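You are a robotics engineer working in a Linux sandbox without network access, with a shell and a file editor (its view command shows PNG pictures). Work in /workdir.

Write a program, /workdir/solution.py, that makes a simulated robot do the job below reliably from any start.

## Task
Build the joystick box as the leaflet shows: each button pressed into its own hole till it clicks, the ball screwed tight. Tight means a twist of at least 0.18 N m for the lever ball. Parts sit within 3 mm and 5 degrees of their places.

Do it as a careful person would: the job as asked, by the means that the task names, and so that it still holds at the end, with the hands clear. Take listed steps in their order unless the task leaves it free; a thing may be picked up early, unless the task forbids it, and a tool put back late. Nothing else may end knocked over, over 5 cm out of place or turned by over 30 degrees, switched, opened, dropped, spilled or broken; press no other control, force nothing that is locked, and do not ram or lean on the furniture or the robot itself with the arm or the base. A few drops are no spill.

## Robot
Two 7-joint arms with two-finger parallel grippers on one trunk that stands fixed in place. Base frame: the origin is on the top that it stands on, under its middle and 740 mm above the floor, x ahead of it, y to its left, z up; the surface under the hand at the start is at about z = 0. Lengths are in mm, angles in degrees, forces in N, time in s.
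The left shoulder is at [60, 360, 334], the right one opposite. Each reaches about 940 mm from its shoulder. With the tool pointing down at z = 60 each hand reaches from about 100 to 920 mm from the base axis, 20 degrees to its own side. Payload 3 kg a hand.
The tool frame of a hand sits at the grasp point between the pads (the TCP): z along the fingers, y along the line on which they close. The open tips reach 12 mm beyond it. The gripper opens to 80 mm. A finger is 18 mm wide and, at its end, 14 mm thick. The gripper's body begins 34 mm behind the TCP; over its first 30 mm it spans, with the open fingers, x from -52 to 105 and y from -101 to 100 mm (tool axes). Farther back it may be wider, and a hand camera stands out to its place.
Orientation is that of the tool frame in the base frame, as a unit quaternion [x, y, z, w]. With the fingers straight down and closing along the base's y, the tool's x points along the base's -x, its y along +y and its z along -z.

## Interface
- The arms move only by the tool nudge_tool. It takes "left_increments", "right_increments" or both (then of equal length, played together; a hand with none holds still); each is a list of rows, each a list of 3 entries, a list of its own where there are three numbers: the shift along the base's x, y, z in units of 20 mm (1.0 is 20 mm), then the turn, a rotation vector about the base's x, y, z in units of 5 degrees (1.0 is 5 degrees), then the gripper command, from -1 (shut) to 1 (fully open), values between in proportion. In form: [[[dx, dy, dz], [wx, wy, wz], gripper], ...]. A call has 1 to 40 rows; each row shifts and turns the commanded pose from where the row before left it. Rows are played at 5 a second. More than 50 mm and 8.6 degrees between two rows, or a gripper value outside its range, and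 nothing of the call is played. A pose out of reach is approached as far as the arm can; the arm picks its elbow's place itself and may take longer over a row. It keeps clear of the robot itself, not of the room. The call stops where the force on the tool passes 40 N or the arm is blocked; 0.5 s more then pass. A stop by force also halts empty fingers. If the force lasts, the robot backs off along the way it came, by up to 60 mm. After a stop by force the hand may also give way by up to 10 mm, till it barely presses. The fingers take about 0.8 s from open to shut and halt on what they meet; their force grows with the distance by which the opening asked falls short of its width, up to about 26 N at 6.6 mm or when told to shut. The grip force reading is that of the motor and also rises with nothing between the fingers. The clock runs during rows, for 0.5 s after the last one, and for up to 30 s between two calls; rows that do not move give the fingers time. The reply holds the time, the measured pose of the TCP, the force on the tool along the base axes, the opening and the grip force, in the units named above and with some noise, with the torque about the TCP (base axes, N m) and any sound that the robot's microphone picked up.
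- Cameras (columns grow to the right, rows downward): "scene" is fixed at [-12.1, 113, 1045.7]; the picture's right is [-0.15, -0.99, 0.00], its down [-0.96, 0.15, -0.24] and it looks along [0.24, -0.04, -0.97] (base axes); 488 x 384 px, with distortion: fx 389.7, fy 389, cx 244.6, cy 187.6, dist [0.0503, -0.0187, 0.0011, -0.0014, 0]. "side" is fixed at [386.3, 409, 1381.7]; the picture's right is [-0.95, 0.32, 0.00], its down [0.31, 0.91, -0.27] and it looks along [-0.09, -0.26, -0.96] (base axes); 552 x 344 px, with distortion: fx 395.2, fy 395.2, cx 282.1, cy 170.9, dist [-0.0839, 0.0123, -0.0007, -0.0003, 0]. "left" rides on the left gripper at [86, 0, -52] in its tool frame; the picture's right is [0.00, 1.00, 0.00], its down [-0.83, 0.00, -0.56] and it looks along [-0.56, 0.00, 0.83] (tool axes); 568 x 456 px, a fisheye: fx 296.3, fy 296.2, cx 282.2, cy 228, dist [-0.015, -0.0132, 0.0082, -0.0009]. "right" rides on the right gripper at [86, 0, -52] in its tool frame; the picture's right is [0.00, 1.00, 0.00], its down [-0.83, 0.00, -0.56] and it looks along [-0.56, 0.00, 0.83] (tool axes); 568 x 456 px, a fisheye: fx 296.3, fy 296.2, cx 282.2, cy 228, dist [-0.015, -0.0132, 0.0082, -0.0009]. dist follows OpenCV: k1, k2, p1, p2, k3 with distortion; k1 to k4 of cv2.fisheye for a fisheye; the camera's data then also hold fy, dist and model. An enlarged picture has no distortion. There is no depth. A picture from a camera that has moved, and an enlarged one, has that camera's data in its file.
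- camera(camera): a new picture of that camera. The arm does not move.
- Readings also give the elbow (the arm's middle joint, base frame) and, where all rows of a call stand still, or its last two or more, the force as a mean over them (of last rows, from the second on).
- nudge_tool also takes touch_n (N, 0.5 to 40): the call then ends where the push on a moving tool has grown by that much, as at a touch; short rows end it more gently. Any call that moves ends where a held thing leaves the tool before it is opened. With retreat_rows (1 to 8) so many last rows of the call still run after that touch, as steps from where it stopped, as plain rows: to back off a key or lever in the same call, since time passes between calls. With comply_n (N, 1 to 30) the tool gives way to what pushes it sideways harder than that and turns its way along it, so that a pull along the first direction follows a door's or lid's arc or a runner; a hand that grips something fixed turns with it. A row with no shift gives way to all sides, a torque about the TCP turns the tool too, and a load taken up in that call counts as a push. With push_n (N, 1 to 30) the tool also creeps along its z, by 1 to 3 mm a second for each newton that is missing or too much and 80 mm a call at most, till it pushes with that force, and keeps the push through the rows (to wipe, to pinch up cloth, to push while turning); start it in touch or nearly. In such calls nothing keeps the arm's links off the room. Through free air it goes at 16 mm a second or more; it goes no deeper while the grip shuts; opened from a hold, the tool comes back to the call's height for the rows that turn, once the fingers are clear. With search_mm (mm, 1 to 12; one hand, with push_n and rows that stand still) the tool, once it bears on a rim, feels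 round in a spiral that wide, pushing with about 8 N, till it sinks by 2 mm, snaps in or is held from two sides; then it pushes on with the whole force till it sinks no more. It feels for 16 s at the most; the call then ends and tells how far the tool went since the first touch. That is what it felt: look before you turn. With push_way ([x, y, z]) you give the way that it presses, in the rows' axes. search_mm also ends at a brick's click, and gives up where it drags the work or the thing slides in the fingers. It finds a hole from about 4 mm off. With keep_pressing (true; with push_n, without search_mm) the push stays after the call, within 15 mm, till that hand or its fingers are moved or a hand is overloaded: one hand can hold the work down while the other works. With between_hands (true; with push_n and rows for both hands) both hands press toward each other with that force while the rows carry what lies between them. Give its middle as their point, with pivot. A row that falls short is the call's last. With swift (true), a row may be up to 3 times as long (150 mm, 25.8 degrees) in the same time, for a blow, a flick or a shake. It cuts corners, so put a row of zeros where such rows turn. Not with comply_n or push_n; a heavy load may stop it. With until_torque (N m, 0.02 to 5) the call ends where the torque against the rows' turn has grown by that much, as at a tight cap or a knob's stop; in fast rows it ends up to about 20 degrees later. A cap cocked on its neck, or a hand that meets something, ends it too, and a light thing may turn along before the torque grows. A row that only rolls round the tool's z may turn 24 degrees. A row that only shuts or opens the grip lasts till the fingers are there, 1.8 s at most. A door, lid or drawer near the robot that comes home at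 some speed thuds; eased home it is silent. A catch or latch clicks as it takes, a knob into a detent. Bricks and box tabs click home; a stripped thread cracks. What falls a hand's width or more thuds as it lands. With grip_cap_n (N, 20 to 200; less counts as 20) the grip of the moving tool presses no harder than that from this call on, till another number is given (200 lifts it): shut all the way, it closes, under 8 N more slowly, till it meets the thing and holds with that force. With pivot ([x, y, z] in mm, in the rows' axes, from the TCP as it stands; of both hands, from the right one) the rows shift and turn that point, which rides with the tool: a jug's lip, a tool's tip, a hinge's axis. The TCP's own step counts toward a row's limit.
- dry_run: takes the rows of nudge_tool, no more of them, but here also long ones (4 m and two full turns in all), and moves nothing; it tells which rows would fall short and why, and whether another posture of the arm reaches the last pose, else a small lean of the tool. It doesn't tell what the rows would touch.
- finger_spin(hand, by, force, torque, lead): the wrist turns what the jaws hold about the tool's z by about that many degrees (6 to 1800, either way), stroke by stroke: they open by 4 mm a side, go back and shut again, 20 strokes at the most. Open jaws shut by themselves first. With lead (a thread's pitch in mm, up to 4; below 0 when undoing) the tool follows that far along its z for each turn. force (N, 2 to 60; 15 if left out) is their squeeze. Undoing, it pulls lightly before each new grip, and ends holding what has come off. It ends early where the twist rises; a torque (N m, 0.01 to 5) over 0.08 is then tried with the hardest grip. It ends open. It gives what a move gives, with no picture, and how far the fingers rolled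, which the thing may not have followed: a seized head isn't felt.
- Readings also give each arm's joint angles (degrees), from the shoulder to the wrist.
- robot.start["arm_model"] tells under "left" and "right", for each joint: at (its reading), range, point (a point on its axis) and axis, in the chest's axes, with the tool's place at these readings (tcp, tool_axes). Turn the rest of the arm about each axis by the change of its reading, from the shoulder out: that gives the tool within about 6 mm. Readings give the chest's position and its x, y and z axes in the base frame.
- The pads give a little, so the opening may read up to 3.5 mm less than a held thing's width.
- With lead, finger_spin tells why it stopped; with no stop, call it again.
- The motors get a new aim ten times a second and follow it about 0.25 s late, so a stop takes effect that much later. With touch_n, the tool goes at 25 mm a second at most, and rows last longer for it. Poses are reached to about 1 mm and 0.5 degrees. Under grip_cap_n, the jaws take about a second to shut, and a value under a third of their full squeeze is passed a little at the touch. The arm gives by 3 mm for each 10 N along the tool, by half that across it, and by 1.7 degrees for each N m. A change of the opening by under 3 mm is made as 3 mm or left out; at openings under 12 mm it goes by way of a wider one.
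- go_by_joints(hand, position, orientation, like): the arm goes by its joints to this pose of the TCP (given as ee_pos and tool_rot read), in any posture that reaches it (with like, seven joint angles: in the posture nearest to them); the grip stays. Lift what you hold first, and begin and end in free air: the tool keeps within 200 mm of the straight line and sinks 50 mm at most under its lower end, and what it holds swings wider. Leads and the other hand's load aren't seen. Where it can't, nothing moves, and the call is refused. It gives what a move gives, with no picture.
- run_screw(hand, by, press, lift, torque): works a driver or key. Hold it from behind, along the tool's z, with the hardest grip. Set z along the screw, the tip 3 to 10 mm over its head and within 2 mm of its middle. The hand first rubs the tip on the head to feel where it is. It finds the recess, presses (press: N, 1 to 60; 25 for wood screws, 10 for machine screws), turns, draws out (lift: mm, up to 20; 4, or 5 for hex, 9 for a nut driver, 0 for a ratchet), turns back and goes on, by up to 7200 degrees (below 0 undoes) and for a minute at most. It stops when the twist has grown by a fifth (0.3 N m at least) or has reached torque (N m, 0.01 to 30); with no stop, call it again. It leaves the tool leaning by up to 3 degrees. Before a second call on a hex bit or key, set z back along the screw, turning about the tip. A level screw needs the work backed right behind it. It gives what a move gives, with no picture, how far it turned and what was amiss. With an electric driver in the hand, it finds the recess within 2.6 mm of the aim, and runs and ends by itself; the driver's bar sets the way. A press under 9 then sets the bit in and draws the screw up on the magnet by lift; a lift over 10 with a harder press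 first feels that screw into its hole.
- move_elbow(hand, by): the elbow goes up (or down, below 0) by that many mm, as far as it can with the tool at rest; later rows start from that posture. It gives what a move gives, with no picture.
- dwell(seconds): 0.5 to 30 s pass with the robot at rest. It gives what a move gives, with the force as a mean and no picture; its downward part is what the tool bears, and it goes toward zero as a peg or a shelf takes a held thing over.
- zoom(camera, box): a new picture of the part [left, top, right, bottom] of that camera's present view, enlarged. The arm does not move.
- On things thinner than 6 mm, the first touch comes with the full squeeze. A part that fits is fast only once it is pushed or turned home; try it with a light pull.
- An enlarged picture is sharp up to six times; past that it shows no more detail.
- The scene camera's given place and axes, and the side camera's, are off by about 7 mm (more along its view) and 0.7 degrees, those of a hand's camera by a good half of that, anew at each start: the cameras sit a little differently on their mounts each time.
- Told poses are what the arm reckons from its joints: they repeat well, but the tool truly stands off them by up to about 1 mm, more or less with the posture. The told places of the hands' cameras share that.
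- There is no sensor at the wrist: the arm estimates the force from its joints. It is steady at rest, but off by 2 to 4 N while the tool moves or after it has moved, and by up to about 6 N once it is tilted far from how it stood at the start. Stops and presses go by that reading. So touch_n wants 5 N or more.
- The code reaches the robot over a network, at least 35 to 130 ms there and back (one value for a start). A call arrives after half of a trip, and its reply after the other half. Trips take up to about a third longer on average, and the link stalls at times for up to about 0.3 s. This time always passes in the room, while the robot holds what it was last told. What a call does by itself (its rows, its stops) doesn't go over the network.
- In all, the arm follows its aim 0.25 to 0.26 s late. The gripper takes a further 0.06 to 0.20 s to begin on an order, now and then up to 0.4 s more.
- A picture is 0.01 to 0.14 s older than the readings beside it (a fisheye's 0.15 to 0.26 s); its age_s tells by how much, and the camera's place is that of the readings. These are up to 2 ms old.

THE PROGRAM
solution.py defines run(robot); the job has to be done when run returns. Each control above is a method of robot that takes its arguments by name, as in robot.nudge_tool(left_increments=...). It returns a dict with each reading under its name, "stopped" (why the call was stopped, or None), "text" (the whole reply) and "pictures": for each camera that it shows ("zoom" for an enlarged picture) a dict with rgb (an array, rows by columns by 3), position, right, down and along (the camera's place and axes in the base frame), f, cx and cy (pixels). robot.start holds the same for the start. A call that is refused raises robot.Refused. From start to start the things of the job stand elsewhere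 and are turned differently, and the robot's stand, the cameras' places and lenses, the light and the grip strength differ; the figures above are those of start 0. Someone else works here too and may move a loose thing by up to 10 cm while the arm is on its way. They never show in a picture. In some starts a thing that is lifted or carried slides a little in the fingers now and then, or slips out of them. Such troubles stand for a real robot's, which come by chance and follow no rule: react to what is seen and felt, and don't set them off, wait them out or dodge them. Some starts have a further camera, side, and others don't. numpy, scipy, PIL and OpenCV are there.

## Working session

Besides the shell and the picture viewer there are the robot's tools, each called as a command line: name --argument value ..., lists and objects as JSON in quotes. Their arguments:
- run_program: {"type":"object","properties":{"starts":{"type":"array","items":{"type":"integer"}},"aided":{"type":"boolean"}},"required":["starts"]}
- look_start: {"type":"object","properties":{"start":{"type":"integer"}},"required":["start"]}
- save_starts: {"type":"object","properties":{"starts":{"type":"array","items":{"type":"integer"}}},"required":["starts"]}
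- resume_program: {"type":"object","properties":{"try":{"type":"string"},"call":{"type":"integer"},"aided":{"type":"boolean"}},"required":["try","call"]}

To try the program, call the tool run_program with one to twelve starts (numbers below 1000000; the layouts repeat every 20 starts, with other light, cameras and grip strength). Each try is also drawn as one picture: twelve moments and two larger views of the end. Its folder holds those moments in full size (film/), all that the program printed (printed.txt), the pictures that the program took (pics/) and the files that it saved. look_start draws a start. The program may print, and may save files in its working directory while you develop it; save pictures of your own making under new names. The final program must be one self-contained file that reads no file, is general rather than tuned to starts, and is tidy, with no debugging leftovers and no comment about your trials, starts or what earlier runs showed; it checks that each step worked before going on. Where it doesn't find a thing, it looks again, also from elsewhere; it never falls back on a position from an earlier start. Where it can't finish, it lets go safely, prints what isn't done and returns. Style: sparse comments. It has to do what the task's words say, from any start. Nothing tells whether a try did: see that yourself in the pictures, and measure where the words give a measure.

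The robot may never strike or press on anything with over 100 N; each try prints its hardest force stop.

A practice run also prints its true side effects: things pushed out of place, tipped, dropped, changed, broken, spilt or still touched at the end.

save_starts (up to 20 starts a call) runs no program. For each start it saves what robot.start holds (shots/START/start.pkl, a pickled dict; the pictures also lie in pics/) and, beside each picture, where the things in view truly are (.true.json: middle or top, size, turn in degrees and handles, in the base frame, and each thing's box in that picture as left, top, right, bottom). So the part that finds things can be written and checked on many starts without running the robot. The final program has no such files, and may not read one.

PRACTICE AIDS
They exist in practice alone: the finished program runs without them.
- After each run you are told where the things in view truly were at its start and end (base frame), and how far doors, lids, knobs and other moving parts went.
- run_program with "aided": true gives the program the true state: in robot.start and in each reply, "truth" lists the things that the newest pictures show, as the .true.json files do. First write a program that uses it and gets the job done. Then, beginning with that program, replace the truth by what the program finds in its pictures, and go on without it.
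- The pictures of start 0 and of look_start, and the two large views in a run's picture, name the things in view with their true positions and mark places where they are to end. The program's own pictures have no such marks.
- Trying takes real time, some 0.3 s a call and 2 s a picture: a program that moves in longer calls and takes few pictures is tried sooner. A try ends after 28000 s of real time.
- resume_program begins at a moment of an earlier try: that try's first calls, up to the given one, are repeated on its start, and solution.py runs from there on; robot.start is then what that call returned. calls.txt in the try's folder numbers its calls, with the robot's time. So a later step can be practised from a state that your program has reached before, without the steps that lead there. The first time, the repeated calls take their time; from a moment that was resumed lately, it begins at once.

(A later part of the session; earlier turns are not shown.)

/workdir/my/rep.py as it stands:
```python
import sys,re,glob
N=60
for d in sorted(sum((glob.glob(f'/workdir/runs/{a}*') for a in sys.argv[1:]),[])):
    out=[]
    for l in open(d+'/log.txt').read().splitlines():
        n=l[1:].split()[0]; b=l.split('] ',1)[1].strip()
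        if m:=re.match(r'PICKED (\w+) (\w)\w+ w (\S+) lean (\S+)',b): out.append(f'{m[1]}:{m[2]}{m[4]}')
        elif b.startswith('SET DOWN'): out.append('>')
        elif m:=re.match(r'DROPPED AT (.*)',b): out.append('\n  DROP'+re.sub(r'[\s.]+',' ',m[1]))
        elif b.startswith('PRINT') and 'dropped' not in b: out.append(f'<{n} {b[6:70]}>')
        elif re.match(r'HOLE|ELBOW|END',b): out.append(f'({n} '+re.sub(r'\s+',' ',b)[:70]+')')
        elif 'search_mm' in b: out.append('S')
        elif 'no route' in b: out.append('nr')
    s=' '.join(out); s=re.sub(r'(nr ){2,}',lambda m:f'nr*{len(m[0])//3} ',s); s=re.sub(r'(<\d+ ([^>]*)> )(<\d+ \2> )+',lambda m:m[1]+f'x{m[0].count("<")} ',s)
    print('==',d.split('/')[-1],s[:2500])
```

run_program --starts '[518,515,506,600,601,603,605,607]' --aided true

```text
start 518: the program ran to its end; ended at 728 s after 585 calls; force stops 0; side effects: none; picture: runs/032_start518/film.png
truly, at the start (base frame, mm): shaft sleeve middle [490.0, 352.0, 25.0], turned 161.0 degrees; dust washer middle [325.0, 361.0, 22.0], turned 90.0 degrees; large red arcade button middle [276.0, -169.0, 24.0], turned 33.0 degrees; large yellow arcade button middle [218.0, -289.0, 15.0], turned 135.0 degrees; large green arcade button middle [116.0, 60.0, 15.0], turned 12.0 degrees; large blue arcade button middle [519.0, -154.0, 24.0], turned -102.0 degrees; large white arcade button middle [139.0, -238.0, 15.0], turned -27.0 degrees; large orange arcade button middle [379.0, -198.0, 24.0], turned 7.0 degrees; small teal arcade button middle [337.0, -107.0, 24.0], turned 119.0 degrees; small purple arcade button middle [412.0, -71.0, 24.0], turned -31.0 degrees; lever ball middle [456.0, 426.0, 26.0], turned -146.0 degrees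; joystick box leaflet middle [653.0, 118.0, 133.0], turned -90.0 degrees; peg rest middle [325.0, 395.0, 17.0], turned -90.0 degrees; joystick case middle [385.0, 135.0, 55.0], turned -90.0 degrees; grey project board middle [375.0, 135.0, 5.0], turned -90.0 degrees
truly, at the end (base frame, mm): shaft sleeve middle [374.0, 223.0, 75.0], turned 158.0 degrees; dust washer middle [374.0, 223.0, 60.0], turned 89.0 degrees; large red arcade button middle [390.0, 131.0, 54.0], turned 25.0 degrees; large yellow arcade button middle [402.0, 89.0, 54.0], turned 172.0 degrees; large green arcade button middle [398.0, 47.0, 54.0], turned -54.0 degrees; large blue arcade button middle [346.0, 131.0, 54.0], turned -36.0 degrees; large white arcade button middle [358.0, 89.0, 54.0], turned 45.0 degrees; large orange arcade button middle [354.0, 47.0, 54.0], turned -19.0 degrees; small teal arcade button middle [444.0, 179.0, 54.0], turned 120.0 degrees; small purple arcade button middle [444.0, 139.0, 54.0], turned -26.0 degrees; lever ball middle [374.0, 223.0, 107.0], turned -161.0 degrees

start 515: the program ran to its end; ended at 865 s after 725 calls; force stops 0; side effects: none; picture: runs/032_start515/film.png
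truly, at the start (base frame, mm): shaft sleeve middle [541.0, 241.0, 13.0], turned -80.0 degrees; dust washer middle [325.0, 311.0, 22.0], turned 90.0 degrees; large red arcade button middle [233.0, -240.0, 24.0], turned -39.0 degrees; large yellow arcade button middle [507.0, -251.0, 24.0], turned -35.0 degrees; large green arcade button middle [190.0, -89.0, 15.0], turned -117.0 degrees; large blue arcade button middle [400.0, -255.0, 24.0], turned 159.0 degrees; large white arcade button middle [141.0, -188.0, 15.0], turned -3.0 degrees; large orange arcade button middle [293.0, -330.0, 19.0], turned 73.0 degrees; small teal arcade button middle [461.0, -176.0, 24.0], turned 110.0 degrees; small purple arcade button middle [428.0, -106.0, 24.0], turned -97.0 degrees; lever ball middle [274.0, 458.0, 26.0], turned 116.0 degrees; joystick box leaflet middle [650.0, 85.0, 133.0], turned -90.0 degrees; joystick case middle [385.0, 85.0, 55.0], turned -90.0 degrees; grey project board middle [375.0, 85.0, 5.0], turned -90.0 degrees; peg rest middle [325.0, 345.0, 17.0], turned -90.0 degrees
truly, at the end (base frame, mm): shaft sleeve middle [374.0, 173.0, 75.0], turned -23.0 degrees; dust washer middle [374.0, 172.0, 60.0], turned 91.0 degrees; large red arcade button middle [390.0, 81.0, 54.0], turned -41.0 degrees; large yellow arcade button middle [402.0, 39.0, 54.0], turned -20.0 degrees; large green arcade button middle [398.0, -3.0, 54.0], turned -96.0 degrees; large blue arcade button middle [346.0, 81.0, 54.0], turned 118.0 degrees; large white arcade button middle [358.0, 39.0, 54.0], turned 123.0 degrees; large orange arcade button middle [354.0, -3.0, 54.0], turned 30.0 degrees; small teal arcade button middle [444.0, 129.0, 54.0], turned 117.0 degrees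; small purple arcade button middle [444.0, 89.0, 54.0], turned -87.0 degrees; lever ball middle [374.0, 173.0, 107.0], turned 85.0 degrees

start 506: the program ran to its end; ended at 920 s after 835 calls; force stops 0; side effects: none; picture: runs/032_start506/film.png
truly, at the start (base frame, mm): shaft sleeve middle [519.0, 55.0, 25.0], turned 80.0 degrees; dust washer middle [325.0, 211.0, 22.0], turned 90.0 degrees; large red arcade button middle [248.0, -399.0, 24.0], turned 180.0 degrees; large yellow arcade button middle [365.0, -403.0, 24.0], turned -41.0 degrees; large green arcade button middle [155.0, -123.0, 15.0], turned 83.0 degrees; large blue arcade button middle [336.0, -265.0, 24.0], turned -119.0 degrees; large white arcade button middle [108.0, -232.0, 15.0], turned 30.0 degrees; large orange arcade button middle [480.0, -339.0, 24.0], turned 81.0 degrees; small teal arcade button middle [518.0, -269.0, 24.0], turned 78.0 degrees; small purple arcade button middle [512.0, -79.0, 24.0], turned -70.0 degrees; lever ball middle [424.0, 333.0, 26.0], turned -70.0 degrees; joystick box leaflet middle [656.0, -27.0, 133.0], turned -90.0 degrees; joystick case middle [385.0, -15.0, 55.0], turned -90.0 degrees; grey project board middle [375.0, -15.0, 5.0], turned -90.0 degrees
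truly, at the end (base frame, mm): shaft sleeve middle [373.0, 73.0, 75.0], turned -61.0 degrees; dust washer middle [373.0, 73.0, 60.0], turned 93.0 degrees; large red arcade button middle [390.0, -19.0, 54.0], turned -170.0 degrees; large yellow arcade button middle [402.0, -61.0, 54.0], turned 32.0 degrees; large green arcade button middle [398.0, -103.0, 54.0], turned 127.0 degrees; large blue arcade button middle [346.0, -20.0, 54.0], turned -159.0 degrees; large white arcade button middle [358.0, -62.0, 54.0], turned -24.0 degrees; large orange arcade button middle [354.0, -104.0, 54.0], turned 78.0 degrees; small teal arcade button middle [443.0, 29.0, 54.0], turned 101.0 degrees; small purple arcade button middle [444.0, -11.0, 54.0], turned -21.0 degrees; lever ball middle [373.0, 73.0, 107.0], turned -88.0 degrees
the sleeve part slipped out of the fingers
the sleeve part slipped out of the fingers

start 600: the program ran to its end; ended at 1137 s after 956 calls; force stops 0; side effects: none; picture: runs/032_start600/film.png
truly, at the start (base frame, mm): shaft sleeve middle [448.0, 341.0, 25.0], turned 175.0 degrees; dust washer middle [325.0, 361.0, 22.0], turned 90.0 degrees; large red arcade button middle [227.0, -95.0, 24.0], turned -146.0 degrees; large yellow arcade button middle [409.0, -63.0, 24.0], turned -78.0 degrees; large green arcade button middle [262.0, -32.0, 24.0], turned 108.0 degrees; large blue arcade button middle [430.0, -226.0, 24.0], turned -93.0 degrees; large white arcade button middle [113.0, -128.0, 15.0], turned 81.0 degrees; large orange arcade button middle [487.0, -134.0, 24.0], turned -144.0 degrees; small teal arcade button middle [317.0, -281.0, 13.0], turned 169.0 degrees; small purple arcade button middle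 [524.0, -57.0, 24.0], turned -83.0 degrees; lever ball middle [348.0, 472.0, 26.0], turned 154.0 degrees; peg rest middle [325.0, 395.0, 17.0], turned -90.0 degrees; joystick box leaflet middle [650.0, 135.0, 133.0], turned -90.0 degrees; joystick case middle [385.0, 135.0, 55.0], turned -90.0 degrees; grey project board middle [375.0, 135.0, 5.0], turned -90.0 degrees
truly, at the end (base frame, mm): shaft sleeve middle [373.0, 222.0, 75.0], turned 163.0 degrees; dust washer middle [373.0, 222.0, 60.0], turned 89.0 degrees; large red arcade button middle [390.0, 130.0, 54.0], turned -111.0 degrees; large yellow arcade button middle [402.0, 88.0, 54.0], turned -74.0 degrees; large green arcade button middle [398.0, 46.0, 54.0], turned 118.0 degrees; large blue arcade button middle [346.0, 130.0, 54.0], turned -139.0 degrees; large white arcade button middle [358.0, 88.0, 54.0], turned 101.0 degrees; large orange arcade button middle [354.0, 46.0, 54.0], turned 179.0 degrees; small teal arcade button middle [443.0, 179.0, 54.0], turned -53.0 degrees; small purple arcade button middle [444.0, 139.0, 54.0], turned -132.0 degrees; lever ball middle [373.0, 222.0, 107.0], turned 78.0 degrees
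the red part was not gripped
stopped in row 8 (left hand): the held thing left the tool; the commanded pose is now the 
the white part slipped out of the fingers
the white part slipped out of the fingers

start 601: the program ran to its end; ended at 1398 s after 1438 calls; force stops 0; side effects: none; picture: runs/032_start601/film.png
truly, at the start (base frame, mm): shaft sleeve middle [516.0, 91.0, 25.0], turned 170.0 degrees; dust washer middle [325.0, 311.0, 22.0], turned 90.0 degrees; large red arcade button middle [210.0, -262.0, 15.0], turned 150.0 degrees; large yellow arcade button middle [440.0, -162.0, 24.0], turned -165.0 degrees; large green arcade button middle [177.0, 11.0, 15.0], turned 27.0 degrees; large blue arcade button middle [433.0, -342.0, 16.0], turned -168.0 degrees; large white arcade button middle [227.0, -206.0, 24.0], turned 78.0 degrees; large orange arcade button middle [257.0, -345.0, 16.0], turned -166.0 degrees; small teal arcade button middle [314.0, -171.0, 24.0], turned 160.0 degrees; small purple arcade button middle [512.0, 16.0, 24.0], turned -107.0 degrees; lever ball middle [363.0, 412.0, 26.0], turned -70.0 degrees; joystick box leaflet middle [648.0, 114.0, 133.0], turned -92.0 degrees; joystick case middle [385.0, 85.0, 55.0], turned -90.0 degrees; grey project board middle [375.0, 85.0, 5.0], turned -90.0 degrees; peg rest middle [325.0, 345.0, 17.0], turned -90.0 degrees
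truly, at the end (base frame, mm): shaft sleeve middle [516.0, 91.0, 25.0], turned 170.0 degrees; dust washer middle [325.0, 311.0, 22.0], turned 90.0 degrees; large red arcade button middle [390.0, 80.0, 54.0], turned 151.0 degrees; large yellow arcade button middle [402.0, 38.0, 54.0], turned -156.0 degrees; large green arcade button middle [398.0, -4.0, 54.0], turned 34.0 degrees; large blue arcade button middle [346.0, 80.0, 54.0], turned -36.0 degrees; large white arcade button middle [358.0, 38.0, 54.0], turned 147.0 degrees; large orange arcade button middle [502.0, 734.0, 13.0], turned -109.0 degrees; small teal arcade button middle [444.0, 128.0, 54.0], turned 168.0 degrees; small purple arcade button middle [444.0, 88.0, 54.0], turned -146.0 degrees; lever ball middle [363.0, 412.0, 26.0], turned -70.0 degrees
the orange part slipped out of the fingers
the orange part was not found
the orange part was not found
the orange part was not found
the orange part was not found
the orange part was not found
the orange part was not found
the orange part was not found
the orange part was not found
the orange part was not found
the orange part was not found
the orange part was not found
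the orange part was not found
the orange part was not found
the orange part was not found
gave up on the orange part
not done: orange, sleeve, washer, ball

start 603: the program ran to its end; ended at 762 s after 652 calls; force stops 0; side effects: none; picture: runs/032_start603/film.png
truly, at the start (base frame, mm): shaft sleeve middle [505.0, 216.0, 25.0], turned 128.0 degrees; dust washer middle [325.0, 311.0, 22.0], turned 90.0 degrees; large red arcade button middle [198.0, -265.0, 15.0], turned -46.0 degrees; large yellow arcade button middle [402.0, -281.0, 24.0], turned 164.0 degrees; large green arcade button middle [176.0, -37.0, 15.0], turned -112.0 degrees; large blue arcade button middle [331.0, -175.0, 24.0], turned 1.0 degrees; large white arcade button middle [116.0, -164.0, 15.0], turned 163.0 degrees; large orange arcade button middle [332.0, -339.0, 15.0], turned 44.0 degrees; small teal arcade button middle [492.0, -244.0, 24.0], turned -8.0 degrees; small purple arcade button middle [520.0, -6.0, 24.0], turned -116.0 degrees; lever ball middle [383.0, 389.0, 26.0], turned -13.0 degrees; joystick box leaflet middle [650.0, 85.0, 133.0], turned -90.0 degrees; peg rest middle [325.0, 345.0, 17.0], turned -90.0 degrees; joystick case middle [385.0, 85.0, 55.0], turned -90.0 degrees; grey project board middle [375.0, 85.0, 5.0], turned -90.0 degrees
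truly, at the end (base frame, mm): shaft sleeve middle [374.0, 173.0, 75.0], turned 69.0 degrees; dust washer middle [375.0, 174.0, 60.0], turned 80.0 degrees; large red arcade button middle [390.0, 81.0, 54.0], turned -42.0 degrees; large yellow arcade button middle [402.0, 39.0, 54.0], turned 165.0 degrees; large green arcade button middle [398.0, -3.0, 54.0], turned -72.0 degrees; large blue arcade button middle [346.0, 81.0, 54.0], turned -40.0 degrees; large white arcade button middle [358.0, 39.0, 54.0], turned -75.0 degrees; large orange arcade button middle [354.0, -3.0, 54.0], turned 18.0 degrees; small teal arcade button middle [444.0, 129.0, 54.0], turned 10.0 degrees; small purple arcade button middle [444.0, 89.0, 54.0], turned -56.0 degrees; lever ball middle [374.0, 173.0, 107.0], turned -50.0 degrees

start 605: the program ran to its end; ended at 1018 s after 742 calls; force stops 0; side effects: none; picture: runs/032_start605/film.png
truly, at the start (base frame, mm): shaft sleeve middle [459.0, 311.0, 25.0], turned 154.0 degrees; dust washer middle [325.0, 311.0, 22.0], turned 90.0 degrees; large red arcade button middle [194.0, -145.0, 16.0], turned 57.0 degrees; large yellow arcade button middle [440.0, -343.0, 16.0], turned -172.0 degrees; large green arcade button middle [210.0, -26.0, 19.0], turned 100.0 degrees; large blue arcade button middle [466.0, -179.0, 24.0], turned -169.0 degrees; large white arcade button middle [231.0, -271.0, 24.0], turned -82.0 degrees; large orange arcade button middle [459.0, -243.0, 24.0], turned -26.0 degrees; small teal arcade button middle [520.0, -197.0, 24.0], turned -86.0 degrees; small purple arcade button middle [454.0, -103.0, 24.0], turned 81.0 degrees; lever ball middle [490.0, 361.0, 26.0], turned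 -60.0 degrees; joystick box leaflet middle [646.0, 88.0, 133.0], turned -91.0 degrees; joystick case middle [385.0, 85.0, 55.0], turned -90.0 degrees; grey project board middle [375.0, 85.0, 5.0], turned -90.0 degrees; peg rest middle [325.0, 345.0, 17.0], turned -90.0 degrees
truly, at the end (base frame, mm): shaft sleeve middle [373.0, 174.0, 75.0], turned -169.0 degrees; dust washer middle [373.0, 173.0, 60.0], turned 78.0 degrees; large red arcade button middle [390.0, 82.0, 54.0], turned 143.0 degrees; large yellow arcade button middle [402.0, 40.0, 54.0], turned -101.0 degrees; large green arcade button middle [398.0, -2.0, 54.0], turned 25.0 degrees; large blue arcade button middle [346.0, 81.0, 54.0], turned -91.0 degrees; large white arcade button middle [358.0, 39.0, 54.0], turned -10.0 degrees; large orange arcade button middle [354.0, -3.0, 54.0], turned -44.0 degrees; small teal arcade button middle [443.0, 130.0, 54.0], turned -40.0 degrees; small purple arcade button middle [444.0, 90.0, 54.0], turned 89.0 degrees; lever ball middle [373.0, 174.0, 107.0], turned 170.0 degrees
the purple part is no longer where it was seen
the red part slipped out of the fingers

start 607: the program ran to its end; ended at 1086 s after 807 calls; force stops 0; side effects: none; picture: runs/032_start607/film.png
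truly, at the start (base frame, mm): shaft sleeve middle [480.0, 247.0, 25.0], turned -84.0 degrees; dust washer middle [325.0, 311.0, 22.0], turned 90.0 degrees; large red arcade button middle [194.0, -152.0, 16.0], turned -108.0 degrees; large yellow arcade button middle [283.0, -342.0, 15.0], turned 109.0 degrees; large green arcade button middle [235.0, 178.0, 24.0], turned -65.0 degrees; large blue arcade button middle [405.0, -232.0, 24.0], turned -5.0 degrees; large white arcade button middle [195.0, -259.0, 16.0], turned -105.0 degrees; large orange arcade button middle [353.0, -196.0, 24.0], turned 109.0 degrees; small teal arcade button middle [338.0, -340.0, 15.0], turned -40.0 degrees; small purple arcade button middle [487.0, -117.0, 24.0], turned 47.0 degrees; lever ball middle [365.0, 451.0, 26.0], turned -131.0 degrees; joystick box leaflet middle [641.0, 95.0, 133.0], turned -90.0 degrees; peg rest middle [325.0, 345.0, 17.0], turned -90.0 degrees; joystick case middle [385.0, 85.0, 55.0], turned -90.0 degrees; grey project board middle [375.0, 85.0, 5.0], turned -90.0 degrees
truly, at the end (base frame, mm): shaft sleeve middle [373.0, 172.0, 75.0], turned -50.0 degrees; dust washer middle [374.0, 172.0, 60.0], turned 108.0 degrees; large red arcade button middle [389.0, 81.0, 54.0], turned -22.0 degrees; large yellow arcade button middle [402.0, 39.0, 54.0], turned 135.0 degrees; large green arcade button middle [398.0, -3.0, 54.0], turned -84.0 degrees; large blue arcade button middle [345.0, 81.0, 54.0], turned 49.0 degrees; large white arcade button middle [358.0, 39.0, 54.0], turned -32.0 degrees; large orange arcade button middle [354.0, -3.0, 54.0], turned 81.0 degrees; small teal arcade button middle [443.0, 129.0, 54.0], turned -8.0 degrees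; small purple arcade button middle [443.0, 89.0, 54.0], turned 58.0 degrees; lever ball middle [373.0, 173.0, 107.0], turned -170.0 degrees
the white part is no longer where it was seen
```

```bash
cd /workdir; python3 my/rep.py 032 | cut -c1-700; grep -B8 -A3 "slipped" runs/032_start601/log.txt | grep -v "examine [a-z]*  \[" | cut -c1-200; grep -h "slipped" -B1 runs/032*/log.txt | grep "left the tool" | cut -c1-90
```

```text
== 032_start506 teal:r0 purple:r0 red:l-10 yellow:r10 green:l0 blue:l-0 white:l-15 orange:r0 <649 the sleeve part slipped out of the fingers> sleeve:l10 <683 the sleeve part slipped out of the fingers> sleeve:l0 washer:r5 ball:l-0 (835 END 11 cpu 59 mem 259)
== 032_start515 teal:r-0 purple:r-0 red:l-0 yellow:r0 green:l0 blue:l-0 white:l0 orange:l-20 sleeve:l-80 > sleeve:l80 washer:r5 ball:l50 > ball:l0 S (725 END 11 cpu 86 mem 239)
== 032_start518 teal:r0 purple:r0 red:l-0 yellow:l0 green:l25 blue:l0 white:l-15 S orange:l0 sleeve:l0 washer:r5 ball:l-0 (585 END 11 cpu 38 mem 236)
== 032_start600 teal:l65 > teal:l0 purple:l-0 <320 the red part was not gripped> red:l0 yellow:l0 green:l0 blue:l-0 <534 stopped in row 8 (left hand): the held thing left the tool; the > <536 the white part slipped out of the fingers> white:l160 > white:l55 > <635 the white part slipped out of the fingers> white:l65 > white:l0 orange:l0 sleeve:l-0 washer:r5 ball:l-0 (956 END 11 cpu 120 mem 265)
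== 032_start601 teal:l0 purple:l-0 red:l0 yellow:l-0 green:l-0 blue:r60 > blue:r0 white:l0 orange:l-100 > orange:l-40 <587 the orange part slipped out of the fingers> <650 the orange part was not found> x14 <1426 gave up on the orange part> <1426 not done: orange, sleeve, washer, ball> (1438 END 7 cpu 309 mem 611)
== 032_start603 teal:r0 purple:r-0 red:l0 yellow:l0 green:l0 blue:l0 (429 ELBOW left [ 26.8 23.3 56.1 130.4 -31.1 40.6 -60.6] gap -1) white:l0 S orange:l-0 sleeve:l0 washer:r5 S ball:l-0 (652 END 11 cpu 45 mem 241)
== 032_start605 teal:r0 <162 the purple part is no longer where it was seen> purple:r-0 red:l-80 <252 the red part slipped out of the fingers> red:l0 yellow:r60 > yellow:r0 green:r-5 blue:r0 white:l0 orange:r-0 sleeve:l-0 washer:r5 ball:l-0 (742 END 11 cpu 157 mem 267)
== 032_start607 teal:l-0 purple:l0 red:l-80 > red:l-40 > red:l-0 yellow:l0 green:r-0 blue:r-0 <485 the white part is no longer where it was seen> white:l-90 > white:l-40 > white:l0 orange:l0 sleeve:l-0 washer:r0 S ball:l0 (807 END 11 cpu 158 mem 254)
[499 515] PICKED orange left w 32.9 lean -100 q [ 45.7  49.   29.6  95.8 -17.9  26.8  -9.1]
[539 582]      nudge_tool {'touch_n': 6} [455.6, 580.9, 25.6] F [-0.7, 1.2, -0.7] w 32.9 None stopped in row 5 (left hand): TOUCH; the commanded p []
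[541 585] SET DOWN [440.9 589.   88.2]
[566 604]   examine orange like [447.9 579.2  16.2] tilt 83 sup 0.88 err [-0.1  0.2  0.2] 83
[568 607]      nudge_tool {'touch_n': 10} [457.9, 573.3, 20.3] F [0.9, -1.5, 1.3] w 45.8 None  []
[568 607]     settled [ 0.4  0.1 -0.6] aim [0. 0. 0.] rot [-0.1  0.2 -0. ]
[571 612] PICKED orange left w 32.9 lean -40 q [-12.5  29.4  -1.6 119.9 -31.3  66.9 -24. ]
[587 622]      nudge_tool {} [500.6, 542.1, 78.3] F [0.4, 1.3, -0.4] w 4.8 None stopped in row 3 (left hand): the held thing left the tool; the commanded pose i []
[587 622] PRINT the orange part slipped out of the fingers
[649 626]      nudge_tool {} [519.2, 54.9, 104.1] F [0.0, 0.4, -0.2] w 0.0 None stopped in
[683 662]      nudge_tool {} [373.8, 72.3, 149.1] F [1.4, 0.4, 0.9] w 0.0 None stopped in 
[534 552] PRINT stopped in row 8 (left hand): the held thing left the tool; the commanded 
[635 699]      nudge_tool {} [448.0, 584.3, 93.5] F [-1.3, 1.4, -1.0] w 0.0 None stopped i
[587 622]      nudge_tool {} [500.6, 542.1, 78.3] F [0.4, 1.3, -0.4] w 4.8 None stopped in
[252 342]      nudge_tool {} [480.9, 529.7, 31.9] F [-1.7, 0.5, 1.4] w 0.0 None stopped in
```

View /workdir/runs/032_start601/film.png

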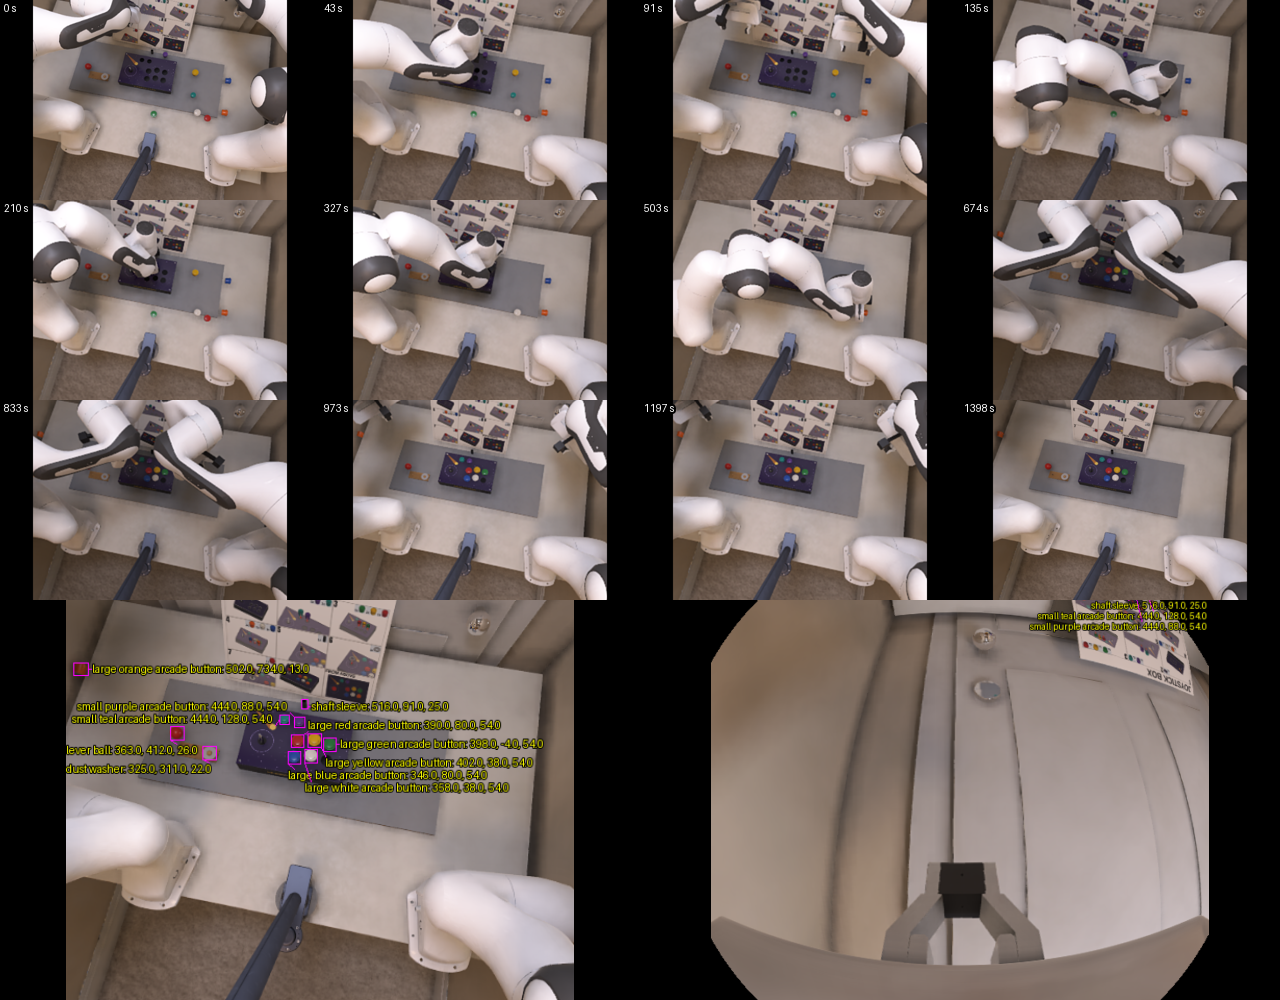

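```bash
cd /workdir && wc -l src/*.py && cat src/a_head.py src/b_shapes.py
```

```text
   93 src/a_head.py
  149 src/b_shapes.py
  186 src/c_view.py
  340 src/d_scene.py
  224 src/e_arm.py
  296 src/f_plan.py
  470 src/g_job.py
 1758 total
"""Assembles the joystick box: eight buttons, then sleeve, dust washer and lever ball."""
from contextlib import suppress
from dataclasses import dataclass
from functools import lru_cache
from itertools import product

import cv2
import numpy as np
from scipy.ndimage import gaussian_filter1d
from scipy.optimize import least_squares
from scipy.spatial.transform import Rotation

UP = np.array([0.0, 0.0, 1.0])
TOOL_DOWN = np.diag([-1.0, 1.0, -1.0])

# The kit, in mm. Places on the case are from the middle of its top.
BOARD_TOP, CASE_TOP = 9.0, 59.0
BOARD_HALF, CASE_HALF = np.array([150.0, 400.0]), np.array([85.0, 140.0])
SHAFT, SHAFT_HEIGHT = np.array([-12.0, 88.0, 0.0]), 41.0
HOLES = {"teal": (58, 44), "purple": (58, 4),
         "red": (4, -4), "yellow": (16, -46), "green": (12, -88),
         "blue": (-40, -4), "white": (-28, -46), "orange": (-32, -88)}
SMALL_BUTTONS = ("teal", "purple")
STEPS = [*HOLES, "sleeve", "washer", "ball"]


class Trouble(Exception):
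    """A step did not go as planned."""


class Blocked(Trouble):
    """An arm cannot get where it should."""


def unit(v):
    return v / (np.linalg.norm(v, axis=-1, keepdims=True) + 1e-12)


def turn(vector):
    return Rotation.from_rotvec(vector, degrees=True).as_matrix()


def turn_between(first, second):
    return Rotation.from_matrix(second @ first.T).as_rotvec(degrees=True)


def angle(a, b):
    return np.degrees(np.arccos(np.clip(unit(a) @ unit(b), -1, 1)))


def swing(a, b):
    """Rotation vector of the shortest turn from direction a to direction b."""
    return unit(np.cross(a, b)) * angle(a, b)


def wrap(degrees):
    return (degrees + 180) % 360 - 180


def heading(v):
    return np.degrees(np.arctan2(v[1], v[0]))


def tool_axes(yaw, pitch=0.0):
    return turn(UP * yaw) @ turn([0, pitch, 0]) @ TOOL_DOWN


@dataclass
class Pose:
    p: np.ndarray
    R: np.ndarray

    def __matmul__(self, other):
        return Pose(self.out(other.p), self.R @ other.R)

    def inverse(self):
        return Pose(-self.p @ self.R, self.R.T)

    def out(self, points):
        return np.asarray(points) @ self.R.T + self.p

    def into(self, points):
        return (np.asarray(points) - self.p) @ self.R

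    def shifted(self, shift):
        return Pose(self.p + shift, self.R)

    def nudged(self, change):
        return Pose(self.p + change[:3], turn(change[3:]) @ self.R)

    @property
    def axis(self):
        return self.R[:, 2]


ORIGIN = Pose(np.zeros(3), np.eye(3))
CAMERA = Pose(np.array([86.0, 0, -52]), np.array([[0, 1, 0], [-0.8267, 0, -0.5626], [-0.5626, 0, 0.8267]]).T)


def pose_along(place, axis):
    return Pose(place, turn(swing(UP, axis + [1e-6, 0, 0])))


def circle(centre, radius, count):
    """Points and tangents of a circle about the z axis."""
    a = np.linspace(0, 2 * np.pi, count, endpoint=False)
    radial = np.c_[np.cos(a), np.sin(a), 0 * a]
    return np.hstack([centre + radius * radial, np.cross(UP, radial)])


def segment(start, end, spacing):
    start, end = np.asarray(start, float), np.asarray(end, float)
    count = max(1, round(np.linalg.norm(end - start) / spacing))
    points = start + (np.arange(count)[:, None] + 0.5) / count * (end - start)
    return np.hstack([points, np.tile(unit(end - start), (count, 1))])


def rectangle(half, spacing, middle=(0, 0)):
    corners = np.array([[1, 1, 0], [-1, 1, 0], [-1, -1, 0], [1, -1, 0]]) * [*half, 0] + [*middle, 0]
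    return np.vstack([segment(corners[i - 1], corners[i], spacing) for i in range(4)])


def box_gap(points, low, high):
    beyond = np.maximum(np.subtract(low, points), points - high)
    return np.linalg.norm(np.maximum(beyond, 0), axis=-1) + np.minimum(beyond.max(-1), 0)


def cylinder_gap(points, radius, low, high):
    flat = np.stack([np.hypot(points[..., 0], points[..., 1]), points[..., 2]], -1)
    return box_gap(flat, [-radius, low], [radius, high])


def box_hides(frame, low, high, eye, points):
    eye = frame.into(eye)
    ray = frame.into(points) - eye + 1e-9
    a, b = (low - eye) / ray, (high - eye) / ray
    enter, leave = np.minimum(a, b).max(-1), np.maximum(a, b).min(-1)
    return (enter < leave) & (enter < 1) & (leave > 0)


class Turned:
    """A part that is round about its z axis, given as (height, radius) corners from foot to top."""

    def __init__(self, corners, bore=0.0, creases=(0, 1), middle=None):
        self.corners = np.array(corners, float)
        self.half_height = middle or self.corners[-1, 0] / 2
        self.corners[:, 0] -= self.half_height
        self.radius, self.bore = self.corners[:, 1].max(), bore
        self.half_size = np.array([self.radius, self.radius, self.half_height])
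        closed = np.vstack([[-self.half_height, 0], self.corners, [self.half_height, 0]])
        normals = np.diff(closed, axis=0)[:, ::-1] * [-1, 1]
        self.rims = [(circle(UP * z, r, max(24, round(2.5 * r))), None if i in creases else normals[i:i + 2])
                     for i, (z, r) in enumerate(self.corners)]
        self.rims += [(circle(UP * z, bore, 24), None) for z in self.corners[[0, -1], 0] if bore]
        levels = np.r_[self.corners[:, 0], np.linspace(-self.half_height, self.half_height, 7)[1:-1]]
        self.skin = np.vstack([circle(UP * z, np.interp(z, *self.corners.T), 24) for z in levels])[:, :3]

    def contours(self, eye):
        lines = []
        for rim, normals in self.rims:
            if normals is not None:
                sight = eye - rim[:, :3]
                facing = np.c_[sight[:, 2], (sight * np.cross(rim[:, 3:], UP)).sum(1)] @ normals.T
                rim = rim[facing.prod(1) < 0]
            lines.append(rim)
        for (z0, r0), (z1, r1) in zip(self.corners, self.corners[1:]):
            if r0 == r1 < np.hypot(*eye[:2]):
                aside = np.degrees(np.arccos(r0 / np.hypot(*eye[:2])))
                for bearing in heading(eye) + np.array([aside, -aside]):
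                    point = turn(UP * bearing)[:, 0] * r0
                    lines.append(segment(point + UP * z0, point + UP * z1, 2))
        return lines

    def outline(self, eye):
        """The edges seen from eye, as points and tangents."""
        edges = np.vstack(self.contours(eye))
        points = edges[:, None, :3]
        probes = points + unit(eye - points) * np.geomspace(0.5, 45, 22)[:, None]
        r = np.hypot(probes[..., 0], probes[..., 1])
        solid = (r < np.interp(probes[..., 2], *self.corners.T, left=0, right=0) - 0.12) & (r > self.bore + 0.12)
        return edges[~solid.any(1)]


class Ball(Turned):
    """A sphere with a flat foot and a threaded hole in it."""

    def __init__(self, radius, foot):
        z = np.linspace(-foot, radius, 12)
        super().__init__(np.c_[z + foot, np.sqrt(radius ** 2 - z ** 2)], middle=foot)
        self.radius = radius

    def contours(self, eye):
        back = self.radius ** 2 / np.linalg.norm(eye)
        ring = circle(UP * back, np.sqrt(self.radius ** 2 - back ** 2), 90)
        ring = (ring.reshape(-1, 3) @ turn(swing(UP, eye)).T).reshape(-1, 6)
        return [ring[ring[:, 2] > -self.half_height]]


def button(hole):
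    body, flange, cap = hole - 0.3, hole + 1.9, hole - 2.7
    return Turned([(0, body - 1.2), (2, body), (20, body), (20.01, flange), (25.4, flange), (26.1, flange - 0.6),
                   (26.11, cap), (28.2, cap), (29.3, cap - 1.1), (30, 1)], creases=(0, 2, 3, 6))


def hole_radius(name):
    return 12.0 if name in SMALL_BUTTONS else 15.0


SHAPES = {name: button(hole_radius(name)) for name in HOLES}
SHAPES["sleeve"] = Turned([(0, 7), (32, 7)], bore=5)
SHAPES["washer"] = Turned([(0, 18.85), (2, 18.85)], bore=7.65)
SHAPES["ball"] = Ball(17.5, 15.5)

BADGE, BADGE_RADIUS = np.array([31.5, 68.7, 0.0]), 8.6
LEAFLET_SLOPE, LEAFLET_LENGTH, LEAFLET_HALF_WIDTH = turn([0, -60, 0]), 308.0, 210.5
PANEL_MIDDLE, PANEL_HALF = (51.0, -135.2), np.array([34.2, 56.8])


def case_edges(filled=()):
    holes = [circle(np.r_[place, 0], hole_radius(name), 32) for name, place in HOLES.items()
             if name not in filled]
    return np.vstack([rectangle(CASE_HALF, 5), circle(BADGE, BADGE_RADIUS, 32), *holes])


def on_leaflet(edges):
    """From the sheet's plane (x up the slope, y across) to the frame at the leaflet's foot."""
    return (edges.reshape(-1, 3) @ LEAFLET_SLOPE.T).reshape(edges.shape)


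def hand_boxes(opening):
    """The hand in the tool frame: two pads, their stems, the body and the camera."""
    half = opening / 2
    finger = [((-9, half, -9), (9, half + 14, 12)), ((-10, half + 2, -20), (10, half + 26, -4)),
              ((-10, half + 12, -34), (10, half + 40, -14))]
    boxes = [(np.minimum(np.multiply(a, m), np.multiply(b, m)), np.maximum(np.multiply(a, m), np.multiply(b, m)))
             for a, b in finger for m in ((1, 1, 1), (1, -1, 1))]
    body = [((-24, -102, -110), (24, 102, -34)), ((-32, -60, -105), (32, 60, -50)),
            ((-52, -20, -86), (-24, 20, -43))]
    return boxes + [tuple(np.array(box, float)) for box in body]


CAMERA_BOXES = [((68, -16, -72), (105, 16, -34)), ((24, -12, -90), (80, 12, -60))]
```

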